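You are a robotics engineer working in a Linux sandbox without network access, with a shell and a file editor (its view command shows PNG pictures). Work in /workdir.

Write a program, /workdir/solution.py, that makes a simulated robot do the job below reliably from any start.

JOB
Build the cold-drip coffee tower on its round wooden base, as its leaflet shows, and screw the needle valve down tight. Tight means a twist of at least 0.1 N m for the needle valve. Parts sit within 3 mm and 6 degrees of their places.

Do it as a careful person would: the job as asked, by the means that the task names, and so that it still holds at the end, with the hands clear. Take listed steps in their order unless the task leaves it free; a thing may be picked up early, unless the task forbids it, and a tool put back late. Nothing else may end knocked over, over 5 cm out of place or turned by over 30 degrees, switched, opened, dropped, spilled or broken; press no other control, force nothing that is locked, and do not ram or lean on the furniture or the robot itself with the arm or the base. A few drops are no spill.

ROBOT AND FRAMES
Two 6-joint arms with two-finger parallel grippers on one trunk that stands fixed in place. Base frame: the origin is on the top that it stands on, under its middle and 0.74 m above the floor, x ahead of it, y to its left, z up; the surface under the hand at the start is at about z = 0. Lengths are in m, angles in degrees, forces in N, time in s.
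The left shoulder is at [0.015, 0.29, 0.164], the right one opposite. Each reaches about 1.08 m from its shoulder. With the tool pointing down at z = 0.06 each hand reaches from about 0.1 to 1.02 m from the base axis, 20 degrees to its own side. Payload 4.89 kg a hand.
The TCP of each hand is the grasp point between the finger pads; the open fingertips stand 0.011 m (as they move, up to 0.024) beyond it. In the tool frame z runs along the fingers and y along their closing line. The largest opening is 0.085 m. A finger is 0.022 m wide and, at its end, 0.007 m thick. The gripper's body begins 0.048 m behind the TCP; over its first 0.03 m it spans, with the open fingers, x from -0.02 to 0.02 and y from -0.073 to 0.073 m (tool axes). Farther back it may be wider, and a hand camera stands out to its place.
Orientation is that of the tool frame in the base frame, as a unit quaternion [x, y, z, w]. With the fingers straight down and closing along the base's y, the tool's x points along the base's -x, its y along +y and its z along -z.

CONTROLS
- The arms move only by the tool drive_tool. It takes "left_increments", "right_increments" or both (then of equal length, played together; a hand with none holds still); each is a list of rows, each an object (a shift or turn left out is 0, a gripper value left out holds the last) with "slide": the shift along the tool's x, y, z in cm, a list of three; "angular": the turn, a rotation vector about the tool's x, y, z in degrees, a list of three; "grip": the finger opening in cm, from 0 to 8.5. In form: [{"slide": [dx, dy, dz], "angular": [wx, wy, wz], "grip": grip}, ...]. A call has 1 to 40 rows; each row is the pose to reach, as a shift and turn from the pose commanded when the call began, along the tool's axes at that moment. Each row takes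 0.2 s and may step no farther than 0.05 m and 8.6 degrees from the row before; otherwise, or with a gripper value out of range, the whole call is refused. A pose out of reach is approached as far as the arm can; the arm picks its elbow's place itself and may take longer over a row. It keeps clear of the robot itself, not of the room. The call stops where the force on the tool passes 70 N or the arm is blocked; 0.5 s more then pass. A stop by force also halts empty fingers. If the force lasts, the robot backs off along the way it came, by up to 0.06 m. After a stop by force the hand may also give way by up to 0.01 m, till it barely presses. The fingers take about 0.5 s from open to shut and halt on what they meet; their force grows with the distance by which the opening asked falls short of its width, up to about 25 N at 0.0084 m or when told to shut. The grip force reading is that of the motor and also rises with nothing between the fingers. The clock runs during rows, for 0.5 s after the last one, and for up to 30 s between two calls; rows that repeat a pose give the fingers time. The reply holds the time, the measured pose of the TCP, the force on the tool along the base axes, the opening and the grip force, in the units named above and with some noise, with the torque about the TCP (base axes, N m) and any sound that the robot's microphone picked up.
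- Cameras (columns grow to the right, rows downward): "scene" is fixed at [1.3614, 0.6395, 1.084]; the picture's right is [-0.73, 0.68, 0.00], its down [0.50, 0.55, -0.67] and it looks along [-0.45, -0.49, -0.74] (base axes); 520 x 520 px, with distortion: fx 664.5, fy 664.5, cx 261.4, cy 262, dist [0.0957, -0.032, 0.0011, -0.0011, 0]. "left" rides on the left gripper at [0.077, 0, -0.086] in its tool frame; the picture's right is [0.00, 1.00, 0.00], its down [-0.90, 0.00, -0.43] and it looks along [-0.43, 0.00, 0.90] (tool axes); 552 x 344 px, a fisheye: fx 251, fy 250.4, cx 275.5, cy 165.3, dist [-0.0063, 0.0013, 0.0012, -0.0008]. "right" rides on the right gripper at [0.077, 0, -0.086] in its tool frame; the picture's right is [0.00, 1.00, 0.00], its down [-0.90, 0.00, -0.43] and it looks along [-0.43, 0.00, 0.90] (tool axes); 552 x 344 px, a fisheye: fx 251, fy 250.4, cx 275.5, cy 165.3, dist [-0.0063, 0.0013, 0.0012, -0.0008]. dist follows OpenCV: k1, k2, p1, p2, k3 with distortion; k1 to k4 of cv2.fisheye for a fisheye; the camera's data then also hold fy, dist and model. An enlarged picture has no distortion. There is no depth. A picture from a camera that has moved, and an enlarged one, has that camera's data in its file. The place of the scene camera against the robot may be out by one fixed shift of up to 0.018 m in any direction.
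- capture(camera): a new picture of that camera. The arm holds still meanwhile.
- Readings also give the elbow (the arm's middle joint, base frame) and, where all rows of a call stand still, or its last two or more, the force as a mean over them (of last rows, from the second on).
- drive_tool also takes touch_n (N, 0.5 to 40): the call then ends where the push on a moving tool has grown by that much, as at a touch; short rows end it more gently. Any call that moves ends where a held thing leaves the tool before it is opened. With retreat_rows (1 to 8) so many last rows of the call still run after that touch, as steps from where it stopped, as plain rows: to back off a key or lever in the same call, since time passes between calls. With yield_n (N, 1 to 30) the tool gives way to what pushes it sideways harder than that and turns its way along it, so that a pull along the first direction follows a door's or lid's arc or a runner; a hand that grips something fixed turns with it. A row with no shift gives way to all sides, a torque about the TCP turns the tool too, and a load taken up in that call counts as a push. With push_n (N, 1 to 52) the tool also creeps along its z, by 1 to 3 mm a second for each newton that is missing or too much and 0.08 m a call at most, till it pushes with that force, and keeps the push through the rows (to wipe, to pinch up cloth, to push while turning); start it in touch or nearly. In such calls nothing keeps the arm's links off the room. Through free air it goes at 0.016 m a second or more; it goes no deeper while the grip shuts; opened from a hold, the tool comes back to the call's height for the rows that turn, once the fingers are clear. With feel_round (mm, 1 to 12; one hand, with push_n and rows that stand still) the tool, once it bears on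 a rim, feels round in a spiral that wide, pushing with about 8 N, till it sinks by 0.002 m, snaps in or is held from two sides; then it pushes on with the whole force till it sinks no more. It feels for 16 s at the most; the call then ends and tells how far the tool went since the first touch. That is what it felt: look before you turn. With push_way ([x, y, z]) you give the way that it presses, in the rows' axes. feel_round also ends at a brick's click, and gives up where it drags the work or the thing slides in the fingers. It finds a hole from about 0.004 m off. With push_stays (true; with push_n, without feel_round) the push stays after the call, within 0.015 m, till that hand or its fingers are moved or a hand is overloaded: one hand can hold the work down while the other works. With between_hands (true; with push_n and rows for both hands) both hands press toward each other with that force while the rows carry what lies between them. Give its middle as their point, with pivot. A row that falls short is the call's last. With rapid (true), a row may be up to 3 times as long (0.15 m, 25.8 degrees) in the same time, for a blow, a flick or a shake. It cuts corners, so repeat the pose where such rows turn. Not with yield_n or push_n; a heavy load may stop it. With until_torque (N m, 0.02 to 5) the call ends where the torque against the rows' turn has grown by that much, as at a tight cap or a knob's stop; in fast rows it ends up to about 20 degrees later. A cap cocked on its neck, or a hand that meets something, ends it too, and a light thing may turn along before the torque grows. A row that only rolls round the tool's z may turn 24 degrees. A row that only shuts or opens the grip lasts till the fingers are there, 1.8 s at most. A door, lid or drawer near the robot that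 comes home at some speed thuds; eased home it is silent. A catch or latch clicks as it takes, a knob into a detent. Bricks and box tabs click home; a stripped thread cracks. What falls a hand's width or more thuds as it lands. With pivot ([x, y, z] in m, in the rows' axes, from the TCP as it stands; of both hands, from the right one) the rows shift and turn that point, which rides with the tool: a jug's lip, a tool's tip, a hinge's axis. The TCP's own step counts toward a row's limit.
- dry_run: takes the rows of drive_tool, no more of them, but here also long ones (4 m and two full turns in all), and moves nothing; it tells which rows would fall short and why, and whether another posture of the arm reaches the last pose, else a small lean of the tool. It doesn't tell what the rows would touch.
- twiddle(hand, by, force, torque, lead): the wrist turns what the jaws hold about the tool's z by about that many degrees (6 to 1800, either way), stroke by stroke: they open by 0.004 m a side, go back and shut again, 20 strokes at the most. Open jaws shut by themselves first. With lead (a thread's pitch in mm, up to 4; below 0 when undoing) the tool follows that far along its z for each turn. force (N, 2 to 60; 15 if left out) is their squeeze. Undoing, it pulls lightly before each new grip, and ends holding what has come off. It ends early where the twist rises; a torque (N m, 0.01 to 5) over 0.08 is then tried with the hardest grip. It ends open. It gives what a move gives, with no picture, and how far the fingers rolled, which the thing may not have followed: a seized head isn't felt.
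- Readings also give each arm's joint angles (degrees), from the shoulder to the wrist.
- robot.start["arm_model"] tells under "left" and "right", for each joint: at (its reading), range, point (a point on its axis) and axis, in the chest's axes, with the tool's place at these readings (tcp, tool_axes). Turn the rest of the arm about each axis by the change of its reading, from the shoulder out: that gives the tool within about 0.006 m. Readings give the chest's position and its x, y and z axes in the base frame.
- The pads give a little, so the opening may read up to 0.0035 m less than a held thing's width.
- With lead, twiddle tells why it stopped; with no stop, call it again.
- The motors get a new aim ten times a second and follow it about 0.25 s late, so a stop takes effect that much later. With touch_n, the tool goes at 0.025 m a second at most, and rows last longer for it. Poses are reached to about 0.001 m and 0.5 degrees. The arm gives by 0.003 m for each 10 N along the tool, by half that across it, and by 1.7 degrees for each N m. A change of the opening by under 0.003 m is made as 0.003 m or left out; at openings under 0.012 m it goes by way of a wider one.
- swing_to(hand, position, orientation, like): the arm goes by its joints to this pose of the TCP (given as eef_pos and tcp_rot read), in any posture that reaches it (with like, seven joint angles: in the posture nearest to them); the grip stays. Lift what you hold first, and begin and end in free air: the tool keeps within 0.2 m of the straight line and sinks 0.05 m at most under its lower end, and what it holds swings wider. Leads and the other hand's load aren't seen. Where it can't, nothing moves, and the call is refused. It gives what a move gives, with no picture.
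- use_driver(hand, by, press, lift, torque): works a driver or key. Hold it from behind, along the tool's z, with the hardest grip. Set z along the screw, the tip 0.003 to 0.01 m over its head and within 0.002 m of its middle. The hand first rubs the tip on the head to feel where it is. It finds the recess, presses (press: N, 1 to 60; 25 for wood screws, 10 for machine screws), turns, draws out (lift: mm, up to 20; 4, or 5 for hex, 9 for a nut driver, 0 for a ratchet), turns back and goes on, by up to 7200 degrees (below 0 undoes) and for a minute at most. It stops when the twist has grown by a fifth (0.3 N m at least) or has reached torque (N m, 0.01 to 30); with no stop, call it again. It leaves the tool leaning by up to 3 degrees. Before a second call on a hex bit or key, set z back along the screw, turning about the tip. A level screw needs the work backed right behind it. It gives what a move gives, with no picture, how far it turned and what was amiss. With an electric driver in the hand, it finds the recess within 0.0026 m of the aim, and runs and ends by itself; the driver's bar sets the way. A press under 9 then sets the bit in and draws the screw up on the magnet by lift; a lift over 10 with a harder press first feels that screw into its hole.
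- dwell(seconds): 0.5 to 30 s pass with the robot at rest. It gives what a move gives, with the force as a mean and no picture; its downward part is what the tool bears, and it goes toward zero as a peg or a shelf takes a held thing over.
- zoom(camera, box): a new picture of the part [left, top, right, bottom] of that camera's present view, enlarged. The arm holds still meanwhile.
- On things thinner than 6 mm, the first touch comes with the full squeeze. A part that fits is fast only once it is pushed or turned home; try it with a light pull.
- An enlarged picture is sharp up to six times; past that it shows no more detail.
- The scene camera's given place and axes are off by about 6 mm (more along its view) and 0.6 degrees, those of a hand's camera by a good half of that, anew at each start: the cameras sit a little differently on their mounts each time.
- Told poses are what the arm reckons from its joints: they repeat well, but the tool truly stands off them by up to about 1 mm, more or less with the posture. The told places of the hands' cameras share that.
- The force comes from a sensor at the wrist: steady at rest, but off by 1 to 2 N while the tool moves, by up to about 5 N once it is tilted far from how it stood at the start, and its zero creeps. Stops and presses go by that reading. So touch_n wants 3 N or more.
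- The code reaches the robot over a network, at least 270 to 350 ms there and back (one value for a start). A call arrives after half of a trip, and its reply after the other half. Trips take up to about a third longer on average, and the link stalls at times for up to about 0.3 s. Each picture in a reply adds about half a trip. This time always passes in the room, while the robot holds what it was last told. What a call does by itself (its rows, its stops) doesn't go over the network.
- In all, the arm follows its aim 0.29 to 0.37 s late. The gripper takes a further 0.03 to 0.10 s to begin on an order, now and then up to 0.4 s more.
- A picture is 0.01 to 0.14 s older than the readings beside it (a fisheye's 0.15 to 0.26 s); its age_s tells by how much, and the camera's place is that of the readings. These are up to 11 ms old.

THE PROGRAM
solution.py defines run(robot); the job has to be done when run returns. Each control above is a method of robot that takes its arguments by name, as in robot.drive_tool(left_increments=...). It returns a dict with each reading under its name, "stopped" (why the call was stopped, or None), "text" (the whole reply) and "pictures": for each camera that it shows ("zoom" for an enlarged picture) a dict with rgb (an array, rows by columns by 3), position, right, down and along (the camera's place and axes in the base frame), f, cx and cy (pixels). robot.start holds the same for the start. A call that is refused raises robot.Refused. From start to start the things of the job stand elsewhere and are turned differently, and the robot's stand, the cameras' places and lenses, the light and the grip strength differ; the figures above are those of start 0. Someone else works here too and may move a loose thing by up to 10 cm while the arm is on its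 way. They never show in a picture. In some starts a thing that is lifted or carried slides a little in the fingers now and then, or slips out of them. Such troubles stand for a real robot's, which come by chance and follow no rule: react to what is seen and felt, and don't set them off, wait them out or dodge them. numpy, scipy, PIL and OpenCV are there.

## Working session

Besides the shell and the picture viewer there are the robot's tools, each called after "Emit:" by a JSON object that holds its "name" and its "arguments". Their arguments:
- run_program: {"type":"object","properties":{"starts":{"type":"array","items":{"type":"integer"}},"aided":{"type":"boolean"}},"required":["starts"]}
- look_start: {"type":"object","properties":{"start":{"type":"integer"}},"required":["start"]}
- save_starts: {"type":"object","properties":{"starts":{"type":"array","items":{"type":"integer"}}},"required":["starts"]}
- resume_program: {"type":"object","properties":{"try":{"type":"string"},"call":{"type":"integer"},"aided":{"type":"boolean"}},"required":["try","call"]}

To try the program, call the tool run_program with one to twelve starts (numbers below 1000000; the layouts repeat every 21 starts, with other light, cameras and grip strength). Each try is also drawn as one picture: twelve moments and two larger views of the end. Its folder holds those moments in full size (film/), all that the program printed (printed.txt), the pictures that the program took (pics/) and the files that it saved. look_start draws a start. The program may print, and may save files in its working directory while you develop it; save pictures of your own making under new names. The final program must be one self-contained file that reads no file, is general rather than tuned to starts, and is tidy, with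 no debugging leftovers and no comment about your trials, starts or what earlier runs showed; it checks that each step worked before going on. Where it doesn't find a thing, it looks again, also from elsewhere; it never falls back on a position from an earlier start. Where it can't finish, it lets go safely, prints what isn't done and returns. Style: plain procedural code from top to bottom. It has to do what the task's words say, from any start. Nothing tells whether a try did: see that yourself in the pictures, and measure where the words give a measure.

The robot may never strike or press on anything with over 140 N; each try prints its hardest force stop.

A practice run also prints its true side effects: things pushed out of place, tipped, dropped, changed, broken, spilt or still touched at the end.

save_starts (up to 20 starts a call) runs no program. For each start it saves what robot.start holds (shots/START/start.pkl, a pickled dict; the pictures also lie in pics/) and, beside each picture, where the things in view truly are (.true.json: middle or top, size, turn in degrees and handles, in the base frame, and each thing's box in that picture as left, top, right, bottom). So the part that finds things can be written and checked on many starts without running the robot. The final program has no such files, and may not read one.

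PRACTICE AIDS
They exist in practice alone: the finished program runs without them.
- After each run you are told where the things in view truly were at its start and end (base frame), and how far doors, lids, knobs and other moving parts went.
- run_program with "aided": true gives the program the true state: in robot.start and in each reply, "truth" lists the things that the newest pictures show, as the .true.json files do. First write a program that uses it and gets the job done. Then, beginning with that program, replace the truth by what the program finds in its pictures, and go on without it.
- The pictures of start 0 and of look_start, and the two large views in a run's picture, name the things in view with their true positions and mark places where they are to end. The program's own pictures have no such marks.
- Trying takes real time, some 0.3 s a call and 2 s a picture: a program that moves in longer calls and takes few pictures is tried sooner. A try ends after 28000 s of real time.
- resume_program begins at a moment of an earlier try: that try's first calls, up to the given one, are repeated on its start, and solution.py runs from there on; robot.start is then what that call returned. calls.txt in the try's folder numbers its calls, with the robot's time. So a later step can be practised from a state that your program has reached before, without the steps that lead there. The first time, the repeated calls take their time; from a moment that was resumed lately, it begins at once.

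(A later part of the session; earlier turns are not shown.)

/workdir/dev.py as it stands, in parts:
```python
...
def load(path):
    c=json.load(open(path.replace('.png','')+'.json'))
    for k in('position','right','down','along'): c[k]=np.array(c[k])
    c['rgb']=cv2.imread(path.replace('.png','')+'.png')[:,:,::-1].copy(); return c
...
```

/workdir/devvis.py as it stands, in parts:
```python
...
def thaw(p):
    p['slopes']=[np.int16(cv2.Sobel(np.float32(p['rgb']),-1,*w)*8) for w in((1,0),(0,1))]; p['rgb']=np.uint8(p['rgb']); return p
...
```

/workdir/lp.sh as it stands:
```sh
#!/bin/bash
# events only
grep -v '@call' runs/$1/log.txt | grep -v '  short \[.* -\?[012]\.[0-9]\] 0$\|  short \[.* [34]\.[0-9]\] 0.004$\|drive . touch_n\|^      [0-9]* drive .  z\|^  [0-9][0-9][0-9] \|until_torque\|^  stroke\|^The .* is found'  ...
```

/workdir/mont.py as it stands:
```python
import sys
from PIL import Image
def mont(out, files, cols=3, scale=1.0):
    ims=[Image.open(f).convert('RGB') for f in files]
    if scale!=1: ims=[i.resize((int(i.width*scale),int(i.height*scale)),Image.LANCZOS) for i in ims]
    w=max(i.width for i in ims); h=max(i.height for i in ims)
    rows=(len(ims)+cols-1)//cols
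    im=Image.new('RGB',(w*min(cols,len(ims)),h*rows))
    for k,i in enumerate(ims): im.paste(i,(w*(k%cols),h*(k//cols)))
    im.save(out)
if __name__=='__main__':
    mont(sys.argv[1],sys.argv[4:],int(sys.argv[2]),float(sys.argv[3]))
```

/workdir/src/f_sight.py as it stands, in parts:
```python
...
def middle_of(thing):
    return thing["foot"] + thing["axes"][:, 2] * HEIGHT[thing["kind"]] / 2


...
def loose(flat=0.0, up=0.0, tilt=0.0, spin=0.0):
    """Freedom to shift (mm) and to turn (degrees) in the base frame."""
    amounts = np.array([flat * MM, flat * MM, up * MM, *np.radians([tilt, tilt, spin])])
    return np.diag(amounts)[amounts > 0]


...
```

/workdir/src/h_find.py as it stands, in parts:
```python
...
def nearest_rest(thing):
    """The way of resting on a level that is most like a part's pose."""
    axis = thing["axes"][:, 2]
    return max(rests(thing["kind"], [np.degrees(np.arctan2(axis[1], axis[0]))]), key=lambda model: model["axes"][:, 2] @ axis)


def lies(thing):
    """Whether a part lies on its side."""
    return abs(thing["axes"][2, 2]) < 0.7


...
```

View /workdir/tmp/m.png

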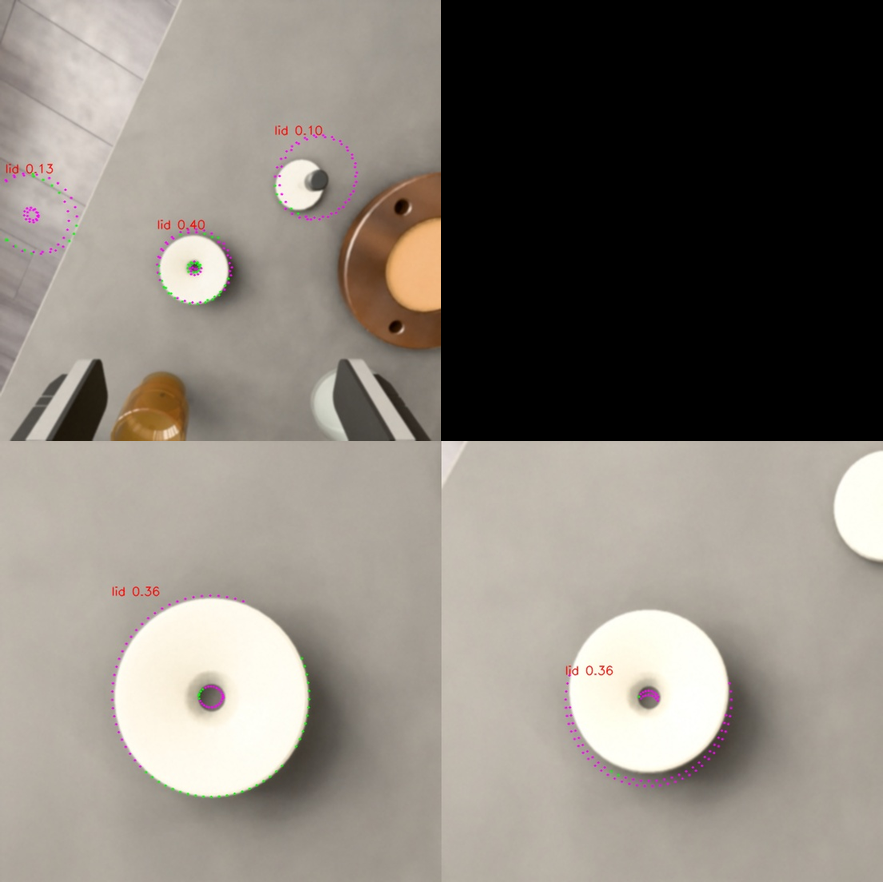

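```bash
cd /workdir && sed -n 1,28p src/c_parts.py; sed -n 43,55p src/c_parts.py; python3 mont.py tmp/m.png 2 0.8 runs/045_start30/ov024.jpg runs/045_start30/film/$(ls runs/045_start30/film | tail -1); ls runs/045_start30/film; grep -n "lid" runs/045_start30/printed.txt | head; tail -c 1500 runs/045_start30/calls.txt | tail -3
```

```text
# ---------------------------------------------------------------- the parts

# Each part is turned from a profile: (radius, height) in mm, from its foot up the outside and down the inside.
# The socket is the mouth of the needle's hole in the rack.
PROFILES = {
    "base": [(0, 0), (68.5, 0), (70, 1.5), (70, 18.5), (68.5, 20), (38.3, 20), (36.8, 18.5), (36.8, 17), (0, 17)],
    "ring": [(24.5, 0), (66.5, 0), (68, 1.5), (68, 18.5), (66.5, 20), (24.5, 20), (23.2, 18.5), (23.2, 1.5)],
    "post": [(0, 0), (4, 0), (5, 1), (5, 9.5), (6.5, 9.5), (7.5, 10.5), (7.5, 103.5), (6.5, 104.5), (5, 104.5), (5, 113), (4, 114), (0, 114)],
    "carafe": [(0, 0), (33, 0), (36, 3), (36, 23), (23, 55), (23, 72), (20, 72), (20, 55), (33, 23), (33, 3), (0, 3)],
    "funnel": [(3.7, 0), (17.2, 0), (19.2, 2), (19.2, 7), (27, 7), (27, 16), (26, 17), (7.5, 13), (3.7, 7)],
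    "chamber": [(2, 0), (20.7, 0), (22.25, 1.5), (22.25, 28), (27.5, 28), (27.5, 66), (25, 66), (25, 34), (19.7, 28), (19.7, 2.5), (2, 2.5)],
    "filter": [(0, 0), (17.5, 0), (18.5, 1), (18.5, 3.5), (17.8, 4.2), (2, 4.2), (2, 42), (6.5, 42), (6.5, 52.5), (5, 54), (0, 54)],
    "sieve": [(0, 0), (23, 0), (24.5, 1.5), (24.5, 5), (27.5, 5), (27.5, 8), (27, 8.5), (6, 8.5), (6, 20.5), (4.5, 22), (0, 22)],
    "finial": [(0, 0), (3.7, 0), (4.8, 1.2), (4.8, 9.5), (7.7, 9.5), (8.9, 10.7), (8.9, 21.3), (7.5, 25), (0, 27)],
    "vessel": [(3, 0), (20.7, 0), (22.25, 1.5), (22.25, 24.4), (29.5, 24.4), (29.5, 77), (27, 77), (27, 30), (19.7, 24), (19.7, 3), (7.5, 3), (7.5, 16), (6.5, 16), (3, 13)],
    "lid": [(3.8, 0), (24.8, 0), (26.3, 1.5), (26.3, 6), (29.3, 6), (29.3, 15.5), (27.8, 17), (5.3, 17), (3.8, 15.5)],
    "needle": [(0, 0), (1.6, 0), (3, 1.4), (3, 77), (10.8, 77), (10.8, 89), (9.8, 89.7), (0, 89.7)],
    "socket": [(0, 0), (3.7, 0), (3.7, 0.1), (0, 0.1)],
}
# The corners of each profile that show as edges even where they are not its outline.
CREASES = {"base": [4, 5, 7], "ring": [4, 5, 6], "post": [9, 10], "carafe": [5, 6], "funnel": [], "chamber": [5, 6], "filter": [7, 9],
           "sieve": [7, 8], "finial": [1, 4, 7], "vessel": [5, 6, 11, 13], "lid": [6, 7, 8], "needle": [6], "socket": [2]}
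# The three post holes of the base and of a ring, in the part's frame.
HOLES = 0.054 * np.array([[np.cos(a), np.sin(a), 0] for a in np.radians([0, 120, 240])])
HOLE_RADIUS = 0.0056
GLASS = ("carafe", "chamber", "vessel")

WHITE = ((0.0, 1.0), (-0.14, 0.06), (-0.15, 0.1))
COLOURS = {
    "base": ((20, 17), ((-0.4, 0.8), (-0.14, 0.4), (0.05, 0.6))), "ring": ((40, 20), ((-1.0, 0.35), (0.04, 0.6), (0.0, 0.6))),
    "post": ((3, 95), ((-1.0, 0.6), (-0.1, 0.5), (0.15, 1.3))), "carafe": ((14, 40), ((-0.2, 0.5), (-0.1, 0.03), (-0.08, 0.06))),
    "funnel": ((18, 14), WHITE), "chamber": ((14, 40), ((-0.8, 0.25), (0.05, 0.5), (0.14, 1.3))),
    "filter": ((11, 4), WHITE), "sieve": ((21, 8), ((-0.2, 0.9), *WHITE[1:])),
    "finial": ((4, 20), ((-0.8, 0.4), (-0.12, 0.4), (0.55, 3.0))), "vessel": ((17, 45), ((-0.7, 0.3), (-0.5, -0.04), (-0.5, -0.03))),
    "lid": ((17, 17), ((0.0, 0.8), (-0.14, 0.3), (-0.04, 0.45))), "needle": ((6, 90), ((-0.8, 0.4), (-0.12, 0.4), (0.4, 3.0))),
}
COUNTS = {"base": 1, "ring": 2, "carafe": 1, "funnel": 1, "chamber": 1, "filter": 1, "sieve": 1, "vessel": 1, "lid": 1, "finial": 3}
# The rack's size, the places of the posts and of the needle in it, and how high their feet stand there.
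RACK = np.array([0.092, 0.214, 0.0225])
RACK_PLACES = [("post", -0.023, 0.042 * k, 0.013) for k in range(-2, 3)] + [("post", 0.023, 0.042, 0.013), ("needle", 0.023, 0.084, 0.0058)]
00_0s.png
01_42s.png
02_115s.png
03_180s.png
04_259s.png
05_359s.png
06_445s.png
07_612s.png
08_850s.png
09_1051s.png
10_1266s.png
11_1470s.png
1:devjob.Trouble: the lid is out of reach
590 1468.0 s drive_tool
591 1469.8 s drive_tool
592 1470.1 s zoom
```

View /workdir/tmp/m.png

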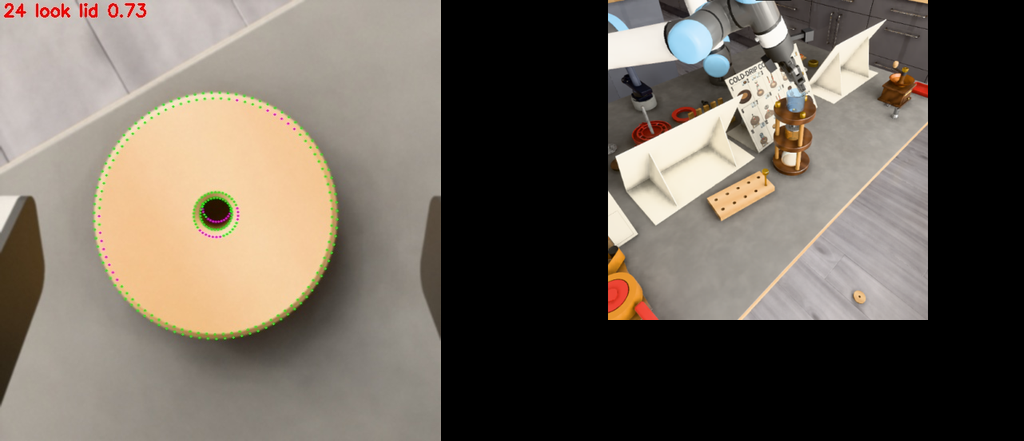

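```bash
cd /workdir && bash lp.sh 045_start24 80; echo; echo; bash lp.sh 045_start35 80
```

```text
{np.str_('vessel'): 0.6, np.str_('filter'): 0.6, np.str_('funnel'): 0.6, 'finial;survey [] 4;surveyed;learnt;relocate vessel 0.9542 [700 70 0] [0 0 1];INJECTED vessel [948 -7 46] @ 67;!! the vessel has slipped out of the fingers.;search vessel 1 [945.8 18.3 37.5] [0 0 1] 0.5657;relocate vessel 0.9542 [700 70 0] [0 0 1];@85 chamber [957 115 33];INJECTED vessel [772 76 56] @ 85;!! the vessel has slipped out of the fingers.;search vessel 1 [903.6 140.6 24.6] [0.2 1 -0] 0.4981;pull lid right [1] [210] [0] [-58 15.5];pull lid right [1] [100] [0] [-4.3 2.5];staged;@139 carafe [820 -10 52];@149 finial [804 -159 9];@149 funnel [745 -84 9];INJECTED funnel [751 -104 124] @ 149;!! the funnel has slipped out of the fingers.;search funnel 1 [744.2 -84.5 8.6] [0 0 1] 0.6365;INJECTED funnel [744 -85 96] @ 164;!! the funnel has slipped out of the fingers.;search funnel 1 [742.4 -83.7 8.6] [0 0 1] 0.6474;@180 funnel [776 -85 17];INJECTED funnel [811 -77 93] @ 180;!! the funnel has slipped out of the fingers.;search funnel 1 [774.9 -84.9 16] [-0.3 -0.5 0.8] 0.72;@199 funnel [820 -10 90];@214 post [847 38 68];@232 post [847 -57 68];@247 post [765 -10 68];@269 ring [820 -10 125];@284 chamber [820 -10 140];short [0.7 0.2 21.6] 0.021;@300 filter [821 -10 138];@331 post [847 37 183];@347 post [847 -57 183];@362 post [765 -10 183];@384 ring [820 -10 240];@400 finial [847 38 254];@415 finial [847 -57 254];pull finial right [0.9] [270] [-12] [-17.3 10];pull finial right [1] [310] [0] [-17.3 10];search finial 1 [803.5 -158.9 1.2] [-0.7 0.7 -0] 0.6247;short [-0.7 -0.4 15.2] 0;short [-0.2 -0.1 15.1] 0;short [2 -0.2 15] 0;short [-0 1.3 15] 0;short [-1.5 0.4 15] 0;short [0.5 -1.9 15.1] 0;short [3.2 -0.5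 15.3] 0;short [1.4 2.9 14.9] 0;short [-1.6 2.9 14.8] 0;short [-3.5 -0.2 14.8] 0;short [-0.7 -2.5 15] 0;short [1.5 -1.6 15.3] 0;!! the needle does not go home.;short [0 0.4 14.9] 0;short [-0 -0.2 14.7] 0;short [1.4 0.6 14.8] 0;short [-0.2 1.2 14.7] 0;short [-1.6 0.1 15.1] 0;short [0.4 -1.8 14.6] 0;short [2.9 0.3 14.9] 0;short [1.3 2.7 14.5] 0;short [-1.6 2.8 14.9] 0;short [-2.2 -0.2 15] 0;short [-1.5 -2.1 14.9] 0;short [1.3 -2.5 14.8] 0;!! the needle does not go home.;short [0.7 -0.5 14.8] 0;short [-0.4 -0.3 14.9] 0;short [1.6 -0 15] 0;short [0.3 1.5 14.6] 0;short [-1.3 -0.1 14.6] 0;short [0.1 -2.2 14.6] 0;short [3.4 0.3 15.1] 0;short [1.8 2.2 14.9] 0;short [-1.4 2.6 14.8] 0;short [-2.7 0.2 14.9] 0;short [-0.8 -3.1 14.9] 0;short [1.9 -2.3 14.9] 0;!! the needle does not go home.;short [-0.5 -0.4 14.8] 0;short [0.4 0.1 14.6] 0;short [1.5 -0.3 14.6] 0;short [-0.1 2.2 14.6] 0;short [-1.6 -0.2 14.5] 0;short [0.3 -1.1 14.6] 0;short [2.7 -0.6 14.8] 0;short [1.3 2.9 14.5] 0;short [-1.4 2.5 14.8] 0;short [-2.6 0.6 14.4] 0;short [-1.1 -2.8 14.7] 0;short [1.3 -2.8 14.4] 0;!! the needle does not go home.;short [0.3 0.1 15] 0;short [0.4 -0.2 14.6] 0;Traceback (most recent call last):;File "/workdir/src/e_move.py", line 41, in play;reply = ask(job, "drive_tool", **{hand + "_increments": rows}, **options);File "/workdir/devrun.py", line 52, in ask;if LOG['calls']>LOG.get('cap',1100): raise RuntimeError('call cap');^^^^^^^^^^^^^^^^^^^^^^^^^^^^^^;RuntimeError: call cap;

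{np.str_('sieve'): 0.6, np.str_('ring'): 0.6, np.str_('funnel'): 0.6, 'finial': ;survey [] 4;surveyed;learnt;relocate sieve 0.9542 [770 -370 0] [0 0 1];@60 filter [955 -17 27];pull funnel right [1] [150] [0] [-0 -80];@85 funnel [938 -214 9];pull funnel right [1] [130] [0] [-30 -52];@94 funnel [910 -262 9];pull funnel right [1] [100] [0] [-0 -10];@103 funnel [910 -269 9];pull filter right [0.6] [210] [-36] [-30 0];search filter 1 [955 -17.6 26.7] [0 0 1] 0.5749;pull filter right [0.5] [210] [-36] [-15 -26];@141 filter [941 -44 27];pull filter right [0.8] [230] [-36] [-29 -7.8];@150 filter [913 -52 27];pull filter right [0.8] [170] [-36] [-3.5 -3.5];@160 filter [909 -57 27];staged;@188 carafe [843 38 52];@199 funnel [844 -45 20];INJECTED funnel [868 -12 110] @ 199;!! the funnel has slipped out of the fingers.;search funnel 1 [846.4 -41.6 14.8] [0 -0.5 0.9] 0.6556;@225 funnel [844 37 96];@240 post [886 74 68];@256 post [854 -15 68];@271 post [793 57 68];@286 post [788 51 68];@286 post [888 61 69];@286 ring [844 100 62];INJECTED ring [844 53 152] @ 286;!! the ring has slipped out of the fingers.;search ring 1 [759.9 372.2 10] [0 0 1] 0.6679;short [0.4 0.3 10.1] 0;short [-0.3 0.9 10.4] 0;short [2.8 -0.2 8.7] 0;short [0.3 1.8 8.2] 0;short [-1.4 0.1 8.8] 0;short [0.2 -1 7.8] 0;short [3.3 -0.4 10.1] 0;short [1.6 3.1 9.2] 0;short [-0.9 2.3 8.8] 0;@428 post [889 65 68];short [-3.4 -0.7 10] 0;short [-0.9 -2.4 9.2] 0;short [2.5 -2.4 9.6] 0;!! the ring does not go home.;short [0.8 -0.6 8.1] 0;short [0.2 -0 9.1] 0;short [2.4 -0.1 8.5] 0;short [0.2 2.6 9.5] 0;short [-0.4 -0.6 9.3] 0;short [1 -1.7 9.2] 0;short [2.8 -0.4 9.3] 0;short [1.2 2.8 10.6] 0;short [-1.3 2.2 9.6] 0;short [-1.7 -0.2 9.2] 0;short [-1.1 -2.5 9.7] 0;short [2.3 -2.5 9.1] 0;!! the ring does not go home.;@610 ring [844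 104 60];@623 ring [762 372 10];INJECTED ring [780 334 50] @ 623;!! the ring has slipped out of the fingers.;search ring 1 [763.5 372.3 9.9] [0 0 1] 0.6501;short [0.4 0.1 3.4] 0;@658 post [893 66 68];short [0.8 -0.4 6.2] 0;short [2.2 -0.2 7.3] 0;short [-0 1.6 6.9] 0;short [-1.1 0.3 7.9] 0;short [1.1 -1 8.5] 0;short [3.1 -0.1 10.1] 0;short [2.1 2.6 9.9] 0;short [-0.6 2 9.2] 0;short [-2.3 0.5 9.7] 0;short [-1.1 -2.2 9.9] 0;short [2 -2.9 7] 0;!! the ring does not go home.;@777 funnel [845 31 97];@778 ring [768 200 10];@789 post [857 -25 69];@789 funnel [840 -52 14];short [0.3 0.3 10.2] 0;short [0.6 -0.3 9.9] 0;short [1.8 0.4 9.8] 0;@831 chamber [922 188 33];short [0.6 1.5 6.7] 0;short [-0.5 0.4 9] 0;short [0.3 -1.5 10.3] 0;short [3.3 -0 9.2] 0;short [1.2 2.5 9] 0;short [-1 2.8 9.4] 0;short [-2.2 -0.2 7.3] 0;Traceback (most recent call last):;File "/workdir/src/e_move.py", line 41, in play;reply = ask(job, "drive_tool", **{hand + "_increments": rows}, **options);File "/workdir/devrun.py", line 52, in ask;if LOG['calls']>LOG.get('cap',1100): raise RuntimeError('call cap');^^^^^^^^^^^^^^^^^^^^^^^^^^^^^^;RuntimeError: call cap;
```

```bash
cd /workdir && bash lp.sh 045_start23 80
```

```text
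{np.str_('sieve'): 0.6, np.str_('lid'): 0.6, np.str_('filter'): 0.6, 'finial': 0;survey [] 4;surveyed;learnt;pull sieve right [0.9] [220] [-12] [-21.2 21.2];pull sieve right [0.9] [220] [-12] [-15 26];pull sieve right [0.9] [180] [-12] [-6.5 24.1];pull sieve right [0.9] [180] [-12] [3.5 3.5];staged;@125 carafe [826 -33 52];@140 funnel [825 -33 90];@156 post [854 14 68];@172 post [852 -81 68];@187 post [771 -33 68];@209 ring [825 -33 125];@226 chamber [826 -34 140];short [-0.1 -0.3 21] 0.021;@242 filter [826 -34 138];INJECTED sieve [904 52 76] @ 252;!! the sieve has slipped out of the fingers.;search sieve 1 [905 48.7 9.6] [0 -0 1] 0.686;@288 post [853 14 183];@303 post [852 -80 183];@318 post [771 -32 183];@340 ring [826 -33 240];@351 finial [947 -260 13];INJECTED finial [948 -248 144] @ 351;!! the finial has slipped out of the fingers.;search finial 1 [912.6 -147.2 13.6] [0 0 1] 0.8423;@372 finial [853 14 254];!! the fingers have missed the finial.;search finial 1 [945.2 -228.2 2] [-0.1 0.1 1] 0.6923;!! the finial has moved.;relocate finial 0.8382 [770 100 0] [0 0 1];@403 finial [771 100 13];@418 finial [853 -80 254];relocate vessel 0.9333 [770 120 0] [0 0 1];short [0.4 0.3 -3] 0;relocate finial 0.4763 [720 280 0] [0 0 1];take finial merit=0.159 hand=right turn=190 width=0.018 lean=-15 style=1;!! the fingers have missed the finial.;pull finial right [1] [150] [0] [-20 0];INJECTED needle [930 -227 40] @ 452;!! the needle has slipped out of the fingers.;search needle 1 [910.2 -232.6 7.4] [-0.2 -1 0.1] 0.6903;take needle merit=0.593 hand=right turn=-180 width=0.022 lean=-70 style=2;pull finial right [1] [210] [0] [-5.2 19.3];INJECTED needle [878 -261 51] @ 482;!! the needle has slipped out of the fingers.;search needle 1 [838 -230.4 7.3] [-0.6 0.8 0.1] 0.6693;relocate needle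 0.6258 [850 -225.4 3] [-0 -1 0.1];take needle merit=0.69 hand=right turn=180 width=0.022 lean=-90 style=2;take needle merit=0.626 hand=right turn=-0.0695 width=0.022 lean=-70 style=2;pull finial right [0.9] [0] [0] [-14.1 -14.1];search finial 1 [947.5 -259.1 13.5] [0 0 1] 0.7394;pull finial right [0.9] [0] [0] [-19.3 -5.2];over 0.7024;pull finial right [0.9] [0] [0] [-19.3 -5.2];@541 finial [928 -268 13];pull finial right [0.9] [0] [0] [-19.3 -5.2];@550 finial [908 -273 13];pull finial right [0.9] [110] [-12] [-13 -7.5];@559 finial [896 -281 13];relocate finial 0.026 [720 280 27] [0 0 -1];take finial merit=0.196 hand=right turn=50 width=0.018 lean=165 style=4;@587 finial [719 280 13];relocate finial 0.3947 [863.3 298.3 9] [0.5 0.9 0];take finial merit=0.175 hand=left turn=220 width=0.018 lean=135 style=4;@602 finial [868 312 9];@603 finial [860 316 9];search finial 1 [859.4 316.4 8.7] [0.5 0.9 0] 0.6864;take finial merit=0.345 hand=left turn=-180 width=0.018 lean=-80 style=2;@623 finial [771 -32 254];INJECTED lid [836 -346 92] @ 649;!! the lid has slipped out of the fingers.;search lid 1 [818.2 -376.5 8.9] [0 0 1] 0.746;screw worth=6.03 holder=left hand=right [200 195 190 185 180 175 170 165 160 155;@768 finial [849 -82 254];DONE 800 1958.4 262.363018587;
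```

```bash
cd /workdir && grep -n "examine" runs/045_start24/log.txt runs/045_start23/log.txt | cut -c1-200; cat > tmp/v1.py <<'E'
import sys; sys.path.insert(0,'/workdir')
from devvis import *
np.set_printoptions(precision=1,suppress=True,linewidth=200)
import glob
for f in sorted(glob.glob('/workdir/runs/045_start*/fit*.pkl')):
    D=pickle.load(open(f,'rb'))
    if D['tag']!='examine': continue
    P=[thaw(p) for p in D['pictures']]; o=D['options'][0]; r=nearest_rest(o); m=middle_of(o); r={**r,'foot':r['foot']+[m[0],m[1],0]}
    if m[2]>0.06: continue
    out=[]
    for p in P:
        s=fit([p],fit([p],r,loose(4,0,0,4*lies(r)),D['others']),loose(2,0,0,2*lies(r)),D['others'])
        out.append(f"{p['hand'][0]} eye {p['eye']*1000} -> {middle_of(s)[:2]*1000} {s['agree']:.2f}")
    print(f[-24:-4],o['kind'],m*1000,' | '.join(out))
E
./py tmp/v1.py
```

```text
runs/045_start24/log.txt:23:  009 examine vessel @76 0.57/1.0[946 18 38]z1.0 0.56/1.0[946 18 38]z1.0 0.55/1.0[946 18 38]z1.0
runs/045_start24/log.txt:37:  012 examine vessel @91 0.50/0.9[904 141 25]z-0.0 0.49/0.9[904 141 28]z0.0 0.49/1.0[904 141 28]z0.0
runs/045_start24/log.txt:90:  029 examine funnel @156 0.64/1.0[744 -85 9]z1.0 0.64/1.0[744 -85 9]z1.0 0.64/1.0[744 -85 9]z1.0
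runs/045_start24/log.txt:101:  032 examine funnel @171 0.65/1.0[742 -84 9]z1.0 0.65/1.0[742 -84 9]z1.0 0.65/1.0[742 -84 9]z1.0
runs/045_start24/log.txt:113:  035 examine funnel @186 0.72/0.9[775 -85 16]z0.8 0.53/0.8[774 -86 14]z0.8 0.52/0.9[774 -88 11]z0.7
runs/045_start24/log.txt:308:  107 examine finial @440 0.62/1.0[804 -159 1]z-0.0 0.62/1.0[804 -159 1]z-0.0 0.62/1.0[804 -159 1]z-0.0
runs/045_start23/log.txt:165:  063 examine sieve @258 0.69/1.0[905 49 10]z1.0 0.68/1.0[905 49 11]z1.0 0.68/1.0[905 49 11]z1.0
runs/045_start23/log.txt:243:  091 examine finial @359 0.84/0.8[913 -147 14]z1.0 0.84/0.8[913 -147 14]z1.0 0.78/0.9[913 -147 14]z1.0
runs/045_start23/log.txt:269:  099 examine finial @390 0.69/0.5[945 -228 2]z1.0 0.68/0.4[946 -228 1]z1.0 0.66/0.3[948 -224 2]z1.0
runs/045_start23/log.txt:330:  113 examine needle @458 0.69/1.0[910 -233 7]z0.1 0.68/1.0[910 -233 7]z0.1 0.68/1.0[910 -233 7]z0.1
runs/045_start23/log.txt:355:  120 examine needle @488 0.67/1.0[838 -230 7]z0.1 0.67/1.0[838 -230 7]z0.1 0.67/1.0[838 -230 7]z0.1
runs/045_start23/log.txt:391:  132 examine finial @532 0.74/1.0[947 -259 13]z1.0 0.74/1.0[947 -259 13]z1.0 0.74/1.0[947 -259 13]z1.0
runs/045_start23/log.txt:460:  154 examine finial @610 0.69/1.0[859 316 9]z0.0 0.69/1.0[859 316 9]z0.0 0.68/1.0[859 316 9]z0.0
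runs/045_start23/log.txt:494:  165 examine lid @655 0.75/1.0[818 -376 9]z1.0 0.75/1.0[818 -376 9]z1.0 0.75/1.0[818 -376 9]z1.0
s/045_start21/fit009 needle [ 770.3 -102.1    8.1] l eye [ 773.1 -109.4  281. ] -> [ 770.  -100.8] 0.62 | r eye [691.7 -55.9 445.9] -> [771.8 -99.7] 0.52
s/045_start21/fit012 needle [ 776.1 -111.9    7.8] l eye [ 777.9 -120.   281.2] -> [ 774.6 -113.4] 0.49 | r eye [686.4 -88.  443.9] -> [ 777.5 -110.4] 0.52
s/045_start21/fit015 needle [ 766.2 -109.3    1.5] l eye [ 769.2 -121.   281.4] -> [ 767.3 -110.2] 0.61 | r eye [718.8 -33.6 444.4] -> [ 769.1 -109.1] 0.57
s/045_start23/fit063 sieve [905.   48.7   9.6] l eye [905.8  38.4 284.7] -> [904.7  49. ] 0.56 | l eye [870.2 104.2 460.5] -> [904.8  49.1] 0.56
s/045_start23/fit091 finial [ 912.6 -147.2   13.6] r eye [ 920.5 -140.4  283.2] -> [ 912.6 -147.2] 0.85 | r eye [ 869.8 -191.7  458.4] -> [ 912.7 -147.4] 0.81
s/045_start23/fit099 finial [ 945.2 -228.2    2. ] r eye [ 953.8 -227.8  283.2] -> [ 946.  -227.3] 0.44 | r eye [ 890.9 -190.5  458.5] -> [ 943.3 -226.4] 0.55
s/045_start23/fit113 needle [ 910.2 -232.6    7.4] r eye [ 917.6 -239.7  277.7] -> [ 910.6 -232.5] 0.52 | r eye [ 850.5 -214.9  452.4] -> [ 909.9 -232.5] 0.59
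s/045_start23/fit120 needle [ 838.  -230.4    7.3] r eye [ 848.6 -234.5  276.8] -> [ 838.4 -230.1] 0.53 | r eye [ 778.9 -212.6  452.8] -> [ 837.9 -230.5] 0.57
s/045_start23/fit132 finial [ 947.5 -259.1   13.5] r eye [ 956.3 -252.6  283.4] -> [ 947.5 -259.1] 0.73 | r eye [ 893.9 -289.9  457.8] -> [ 947.7 -259.1] 0.46
s/045_start23/fit154 finial [859.4 316.4   8.7] l eye [862.8 310.1 287.3] -> [859.3 316.4] 0.68 | l eye [842.4 380.9 463.7] -> [859.4 316.5] 0.56
s/045_start23/fit165 lid [ 818.2 -376.5    8.9] r eye [ 811.2 -382.4  278. ] -> [ 818.2 -376.5] 0.73 | r eye [ 884.4 -310.8  448.6] -> [ 818.1 -376.5] 0.70
s/045_start24/fit009 vessel [945.8  18.3  37.5] l eye [926.5  52.4 307.2] -> [944.8  18.6] 0.58 | r eye [ 906.3 -138.3  340.5] -> [946.1  17.4] 0.53
s/045_start24/fit012 vessel [903.6 140.6  24.6] l eye [909.3 134.9 301. ] -> [903.9 141.5] 0.41 | l eye [855.6 190.  476.8] -> [903.1 140.4] 0.47
s/045_start24/fit029 funnel [744.2 -84.5   8.6] l eye [748.5 -89.8 280.8] -> [744.1 -84.6] 0.90 | r eye [684.3 -18.1 445.7] -> [745.9 -83.9] 0.75
s/045_start24/fit032 funnel [742.4 -83.7   8.6] l eye [747.5 -88.9 280. ] -> [742.3 -83.7] 0.89 | r eye [683.9 -18.6 444.2] -> [744.  -83.1] 0.75
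s/045_start24/fit035 funnel [774.9 -84.9  16. ] l eye [777.3 -91.8 280.4] -> [773.7 -85.8] 0.33 | l eye [726.9 -38.5 455.7] -> [774.6 -87. ] 0.32
s/045_start24/fit107 finial [ 803.5 -158.9    1.2] r eye [ 811.9 -157.5  274.9] -> [ 803.7 -158.7] 0.64 | l eye [ 732.4 -158.2  454.8] -> [ 802.  -159.1] 0.49
s/045_start26/fit009 needle [ 755.4 -120.6   -0.5] l eye [ 761.7 -131.2  284.7] -> [ 757.1 -121.1] 0.70 | r eye [711.7 -43.9 448.1] -> [ 759.5 -119.5] 0.62
s/045_start26/fit051 chamber [822.7 201.5  26.8] l eye [827.3 191.9 304.4] -> [822.8 199. ] 0.40 | l eye [788.8 257.3 480.5] -> [822.5 204.3] 0.30
s/045_start30/fit026 lid [919.3 284.6  -9.5] l eye [924.5 274.4 278.1] -> [921.3 283.2] 0.23 | l eye [887.2 337.3 454.1] -> [918.3 285.8] 0.26
s/045_start30/fit038 carafe [759.5 188.6  53. ] l eye [780.5 287.4 306.3] -> [759.5 188.6] 0.00 | l eye [863.9 338.6 477.4] -> [759.5 188.6] 0.00
s/045_start30/fit045 funnel [888.7  87.6   8.4] l eye [892.9  79.4 278.4] -> [888.7  87.7] 0.86 | l eye [857.4 143.6 454.3] -> [888.6  87.3] 0.77
s/045_start30/fit108 finial [ 839.  -105.9   13.7] l eye [ 842.6 -114.3  282.2] -> [ 839.  -105.9] 0.86 | l eye [806.3 -51.3 459.6] -> [ 839.  -106.2] 0.84
s/045_start30/fit120 finial [ 881.9 -182.4    0.5] r eye [ 879.  -186.8  288.9] -> [ 878.3 -183.2] 0.41 | r eye [ 747.3 -255.4  445.5] -> [ 881.8 -181.2] 0.25
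s/045_start30/fit123 vessel [ 812.3 -302.    37.8] r eye [ 813.2 -306.2  315.4] -> [ 812.2 -301.7] 0.58 | r eye [ 686.4 -376.8  471.2] -> [ 811.9 -302.9] 0.49
s/045_start30/fit127 finial [ 783.9 -205.6    9.4] r eye [ 781.3 -205.5  285.8] -> [ 783.9 -205.5] 0.63 | r eye [ 860.1 -161.5  458.1] -> [ 783.2 -205.8] 0.56
s/045_start30/fit130 finial [ 824.4 -109.8    8.7] l eye [ 829.9 -118.8  278.3] -> [ 824.4 -109.8] 0.64 | l eye [790.8 -54.9 454.6] -> [ 824.3 -109.9] 0.49
s/045_start30/fit133 finial [ 814.1 -162.5    8.8] r eye [ 814.4 -166.5  286.5] -> [ 814.1 -162.4] 0.66 | r eye [ 685.7 -238.1  441.2] -> [ 814.7 -163.2] 0.53
s/045_start35/fit027 filter [955.  -17.6  26.7] l eye [932.5  16.1 293.3] -> [957.4 -17.4] 0.80 | r eye [ 913.7 -175.8  330.5] -> [954.9 -17.8] 0.74
s/045_start35/fit077 ring [759.9 372.2  10. ] l eye [756.  370.4 279.5] -> [760. 372.] 0.68 | l eye [839.5 413.9 450.5] -> [759.7 372.4] 0.67
s/045_start35/fit193 ring [763.5 372.3   9.9] l eye [758.1 370.9 278.8] -> [763.6 372.1] 0.67 | l eye [843.6 414.5 450.5] -> [763.5 372.6] 0.65
```

```bash
cd /workdir && cat src/e_move.py; sed -n 52,95p src/j_survey.py; sed -n 168,193p src/h_find.py
```

```text
# ---------------------------------------------------------------- moving

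def ask(job, control, **arguments):
    """Call one of the robot's controls, keep its readings, and follow what the hands hold."""
    try:
        reply = getattr(job["robot"], control)(**arguments)
    except job["robot"].Refused as refusal:
        raise Trouble(f"the robot has refused a call: {refusal}")
    job["now"].update({k: v for k, v in reply.items() if k.startswith(("left_", "right_", "time"))})
    for hand, held in job["held"].items():
        if held is not None:
            p, axes = tcp(job, hand)
            held["foot"], held["axes"] = p + axes @ held["in_hand"][0], axes @ held["in_hand"][1]
            if job["now"][hand + "_grip_width"] < 0.5 * held["pinch"] or "left the tool" in (reply["stopped"] or ""):
                held["lost"], job["held"][hand], job["aim"][hand] = True, None, (p, axes)
                raise Trouble(f"the {held['kind']} has slipped out of the fingers")
    return reply


def tcp(job, hand):
    """The measured place and axes of a hand."""
    now = job["now"]
    return np.array(now[hand + "_eef_pos"]), Rotation.from_quat(now[hand + "_tcp_rot"]).as_matrix()


def angle_between(a, b):
    """The angle (degrees) between two orientations."""
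    return np.degrees(np.arccos(np.clip((np.sum(a * b, (-2, -1)) - 1) / 2, -1, 1)))


def play(job, hand, poses, grip=None, **options):
    """Drive through TCP poses, one row each; ends early where the robot stops."""
    for first in range(0, len(poses), 40):
        p0, axes0 = job["aim"][hand]
        rows = [{"slide": (100 * (p - p0) @ axes0).tolist(),
                 "angular": Rotation.from_matrix(axes0.T @ axes).as_rotvec(degrees=True).tolist()}
                for p, axes in poses[first:first + 40]]
        if grip is not None:
            rows[0]["grip"] = float(np.clip(100 * grip, 0, 8.5))
        reply = ask(job, "drive_tool", **{hand + "_increments": rows}, **options)
        job["aim"][hand] = poses[first:first + 40][-1]
        if "out of reach" in reply["text"]:
            reply["stopped"] = reply["stopped"] or "out of reach"
        if reply["stopped"] or "push_n" in options or "yield_n" in options:
            job["aim"][hand] = tcp(job, hand)
            if reply["stopped"]:
                break
    return reply


def straight(start, goal, step=0.03):
    """TCP poses along a straight line, the start left out."""
    (p0, axes0), (p1, axes1) = start, goal
    turn = Rotation.from_matrix(axes0.T @ axes1).as_rotvec()
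    count = int(max(np.linalg.norm(p1 - p0) / step, np.degrees(np.linalg.norm(turn)) / 7) + 0.999) or 1
    return [(p0 + (p1 - p0) * t, axes0 @ Rotation.from_rotvec(turn * t).as_matrix()) for t in np.arange(1, count + 1) / count]


def slide(job, hand, p, axes=None, step=0.03, rest=0, **options):
    """Move the TCP in a straight line."""
    poses = straight(job["aim"][hand], (np.array(p, float), job["aim"][hand][1] if axes is None else axes), step)
    return play(job, hand, poses + poses[-1:] * rest, **options)


def set_grip(job, hand, opening):
    return play(job, hand, [job["aim"][hand]], grip=opening)


def travel(job, hand, p, axes, grip=None):
    """Take a hand to a pose by a way that is clear of everything known."""
    goal, job["goal"] = joints_for(hand, p, axes)[0], (hand, p, axes)
    route = None if np.isnan(goal).any() else find_route(job, hand, goal, hand_balls(job, hand, grip))
    if route is None:
        raise Trouble(f"no clear way for the {hand} hand")
    q = np.vstack([between(a, b, 0.1) for a, b in zip(route, route[1:])])
    places, turns = arm_at(hand, q)[:2]
    # A part is carried slowly, so that it does not roll far if it slips.
    steps = 0.042 if job["held"][hand] is None else [0.014, 0.014, 0.025]
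    length = np.r_[0, np.cumsum(np.maximum(np.linalg.norm(np.diff(places, axis=0) / steps, axis=1),
                                           angle_between(turns[1:], turns[:-1]) / 7.4))]
    count = int(length[-1]) + 2
    pace = np.cumsum(np.r_[0.6, np.ones(count - 2), 0.4])
    picks = np.searchsorted(length, pace / pace[-1] * length[-1])[:-1]
    wait = [job["aim"][hand]] * (3 if grip is not None and abs(grip - job["now"][hand + "_grip_width"]) > 0.01 else 0)
    reply = play(job, hand, wait + [(places[k], turns[k]) for k in picks] + [(np.array(p, float), axes)] * 2, grip=grip)
    if reply["stopped"]:
        raise Trouble(f"the {hand} arm was stopped on its way")
    job["aim"][hand] = tcp(job, hand)

def survey(job):
    """Look round, from other places and from nearer if need be, till all is found; gives the pictures of the work area."""
    for hand in SIDE:
        slide(job, hand, tcp(job, hand)[0] * [1, 1, 0] + 0.42 * UP)
    low, high = [], []
    for offset in (0.0, 0.06, 0.11):
        low, high = (new + old[:len(new)] for new, old in zip(look_round(job, offset), (low, high)))
        missing = make_out(job, low, high)
        note("survey", missing, len(job["leaflets"]))
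        if not missing and len(job["leaflets"]) >= LEAFLETS:
            break
    if "rack" in missing:
        raise Trouble("the rack of posts cannot be found")
    for kind in missing:
        thing = {"kind": kind, "foot": job["blocks"][0]["foot"].copy(), "axes": np.eye(3), **({"holes": True} if kind in ("base", "ring") else {})}
        find_again(job, thing)
        job["things"].append(thing)
    job["built"] = [t for t in job["things"] if t["kind"] == "base"]
    return low


def learn_mounts(job, pictures):
    """Close looks at the base from several sides show exactly how each camera sits."""
    base = job["built"][0]
    headings, leans = (a.ravel() for a in np.meshgrid(np.arange(0, 360, 10.0), np.arange(-60, 21, 5.0)))
    axes = tool_axes(headings, leans)
    places = base["foot"] + 0.085 * UP - 0.02 * axes[:, :, 0]
    for hand in ("left", "right"):
        park(job, OTHER[hand])
        merit = ease(job, hand, places, axes, 0.085, [0 * UP, -0.02 * UP]) - 0.006 * abs(leans + 10)
        chosen = []
        while len(chosen) < 3 and merit.max() > 0:
            chosen.append(merit.argmax())
            merit[angle_between(axes, axes[chosen[-1]]) < 85] = 0
        for k in sorted(chosen, key=lambda k: joints_for(hand, places[k], axes[k])[0, 5]):
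            travel(job, hand, places[k], axes[k])
            seen = inspect(job, hand, base, loose(2, 1, 0, 1.5))
            note("mount", base, seen)
            if not seen["there"]:
                base["lost"] = True
                raise Trouble("the base is not where it was")
            pictures = pictures + [seen["picture"]]
    for slack in (1.5, 0.5):
        calibrate(job, pictures, job["things"], slack)


def calibrate(job, pictures, things, slack):
    """Correct both cameras' mounts and the things' places so that all pictures agree."""
    sights = [(k, f) for k, thing in enumerate(things) for f in
              fit_all(pictures, thing, loose(slack, slack / 3, 0, 1.5 * ("holes" in thing)), [t for t in things + job["blocks"] if t is not thing])
              if f["agree"] > LEAST[thing["kind"]]]
    trust = np.r_[[0.004] * 3, [0.008] * 3]

    def misfit(x):
        for picture in pictures:
            remount(picture, x[:6] if picture["hand"] == "left" else x[6:12])
        errors = [x[:6] / trust, x[6:12] / trust, x[12:] / 0.05]
        for k, sight in sights:
            (own, uv, normals, weights), (dx, dy) = sight["matches"], x[12 + 2 * k:14 + 2 * k]
            points = own @ sight["axes"].T + things[k]["foot"] + [dx, dy, 0]
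            errors.append(((pixels(sight["picture"], points) - uv) * normals).sum(1) * np.sqrt(weights * 40 / weights.sum()))
        return np.concatenate(errors)

    x = least_squares(misfit, np.r_[job["mount"]["left"], job["mount"]["right"], np.zeros(2 * len(things))], loss="soft_l1", x_scale=MM, ftol=1e-4).x
    misfit(x)
    job["mount"] = {"left": x[:6], "right": x[6:12]}
    for k, thing in enumerate(things):
        thing["foot"] = thing["foot"] + [*x[12 + 2 * k:14 + 2 * k], 0]
```

```bash
cd /workdir && grep -v '@call' runs/045_start24/log.txt | sed -n '283,335p' | cut -c1-170 | grep -v 'drive . touch_n'; python3 mont.py tmp/m.png 3 0.6 runs/045_start24/ov108.jpg runs/045_start24/ov109.jpg runs/045_start24/film/11*
```

```text
  short [-0.7 -0.4 15.2] 0
  110 hold needle agree 0.65 view 0.95 d=[-0.1 0.1 -0.1] rot=[0.0 0.2 -0.0] at [733.7 -162.5 39.1]
  111 seat socket agree 0.00 view 0.00 d=[0.0 0.0 0.0] rot=[0.0 0.0 0.0] at [733.8 -162.9 22.5]
  short [-0.2 -0.1 15.1] 0
  112 hold needle agree 0.63 view 0.95 d=[0.1 0.1 -0.1] rot=[0.0 -0.1 -0.0] at [733.9 -162.7 39.7]
  113 seat socket agree 0.00 view 0.00 d=[0.0 0.0 0.0] rot=[0.0 0.0 0.0] at [733.8 -162.9 22.5]
  short [2.0 -0.2 15.0] 0
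  114 hold needle agree 0.64 view 0.95 d=[-0.0 0.0 -0.1] rot=[0.0 0.0 -0.0] at [733.5 -162.7 39.1]
  115 seat socket agree 0.00 view 0.00 d=[0.0 0.0 0.0] rot=[0.0 0.0 0.0] at [733.8 -162.9 22.5]
  short [-0.0 1.3 15.0] 0
  116 hold needle agree 0.65 view 0.95 d=[-0.0 0.1 -0.1] rot=[0.0 0.0 -0.0] at [733.6 -163.0 39.5]
  117 seat socket agree 0.00 view 0.00 d=[0.0 0.0 0.0] rot=[0.0 0.0 0.0] at [733.8 -162.9 22.5]
  short [-1.5 0.4 15.0] 0
  118 hold needle agree 0.64 view 0.97 d=[-0.2 -0.2 0.2] rot=[0.1 0.1 -0.0] at [732.8 -163.0 39.2]
  119 seat socket agree 0.00 view 0.00 d=[0.0 0.0 0.0] rot=[0.0 0.0 0.0] at [733.8 -162.9 22.5]
  short [0.5 -1.9 15.1] 0
  120 hold needle agree 0.64 view 0.96 d=[0.5 0.1 0.0] rot=[0.0 -0.0 -0.0] at [734.0 -163.0 39.4]
  121 seat socket agree 0.00 view 0.00 d=[0.0 0.0 0.0] rot=[0.0 0.0 0.0] at [733.8 -162.9 22.5]
  short [3.2 -0.5 15.3] 0
  122 hold needle agree 0.64 view 0.95 d=[-0.3 0.2 0.0] rot=[0.0 0.1 -0.0] at [733.4 -162.9 40.0]
  123 seat socket agree 0.00 view 0.00 d=[0.0 0.0 0.0] rot=[0.0 0.0 0.0] at [733.8 -162.9 22.5]
  short [1.4 2.9 14.9] 0
  124 hold needle agree 0.62 view 0.95 d=[-0.7 0.1 -0.1] rot=[0.1 0.2 -0.0] at [734.1 -162.8 39.3]
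  125 seat socket agree 0.00 view 0.00 d=[0.0 0.0 0.0] rot=[0.0 0.0 0.0] at [733.8 -162.9 22.5]
  short [-1.6 2.9 14.8] 0
  126 hold needle agree 0.61 view 0.97 d=[0.1 -0.1 0.1] rot=[0.1 -0.1 -0.0] at [733.7 -162.8 39.3]
  127 seat socket agree 0.00 view 0.00 d=[0.0 0.0 0.0] rot=[0.0 0.0 0.0] at [733.8 -162.9 22.5]
```

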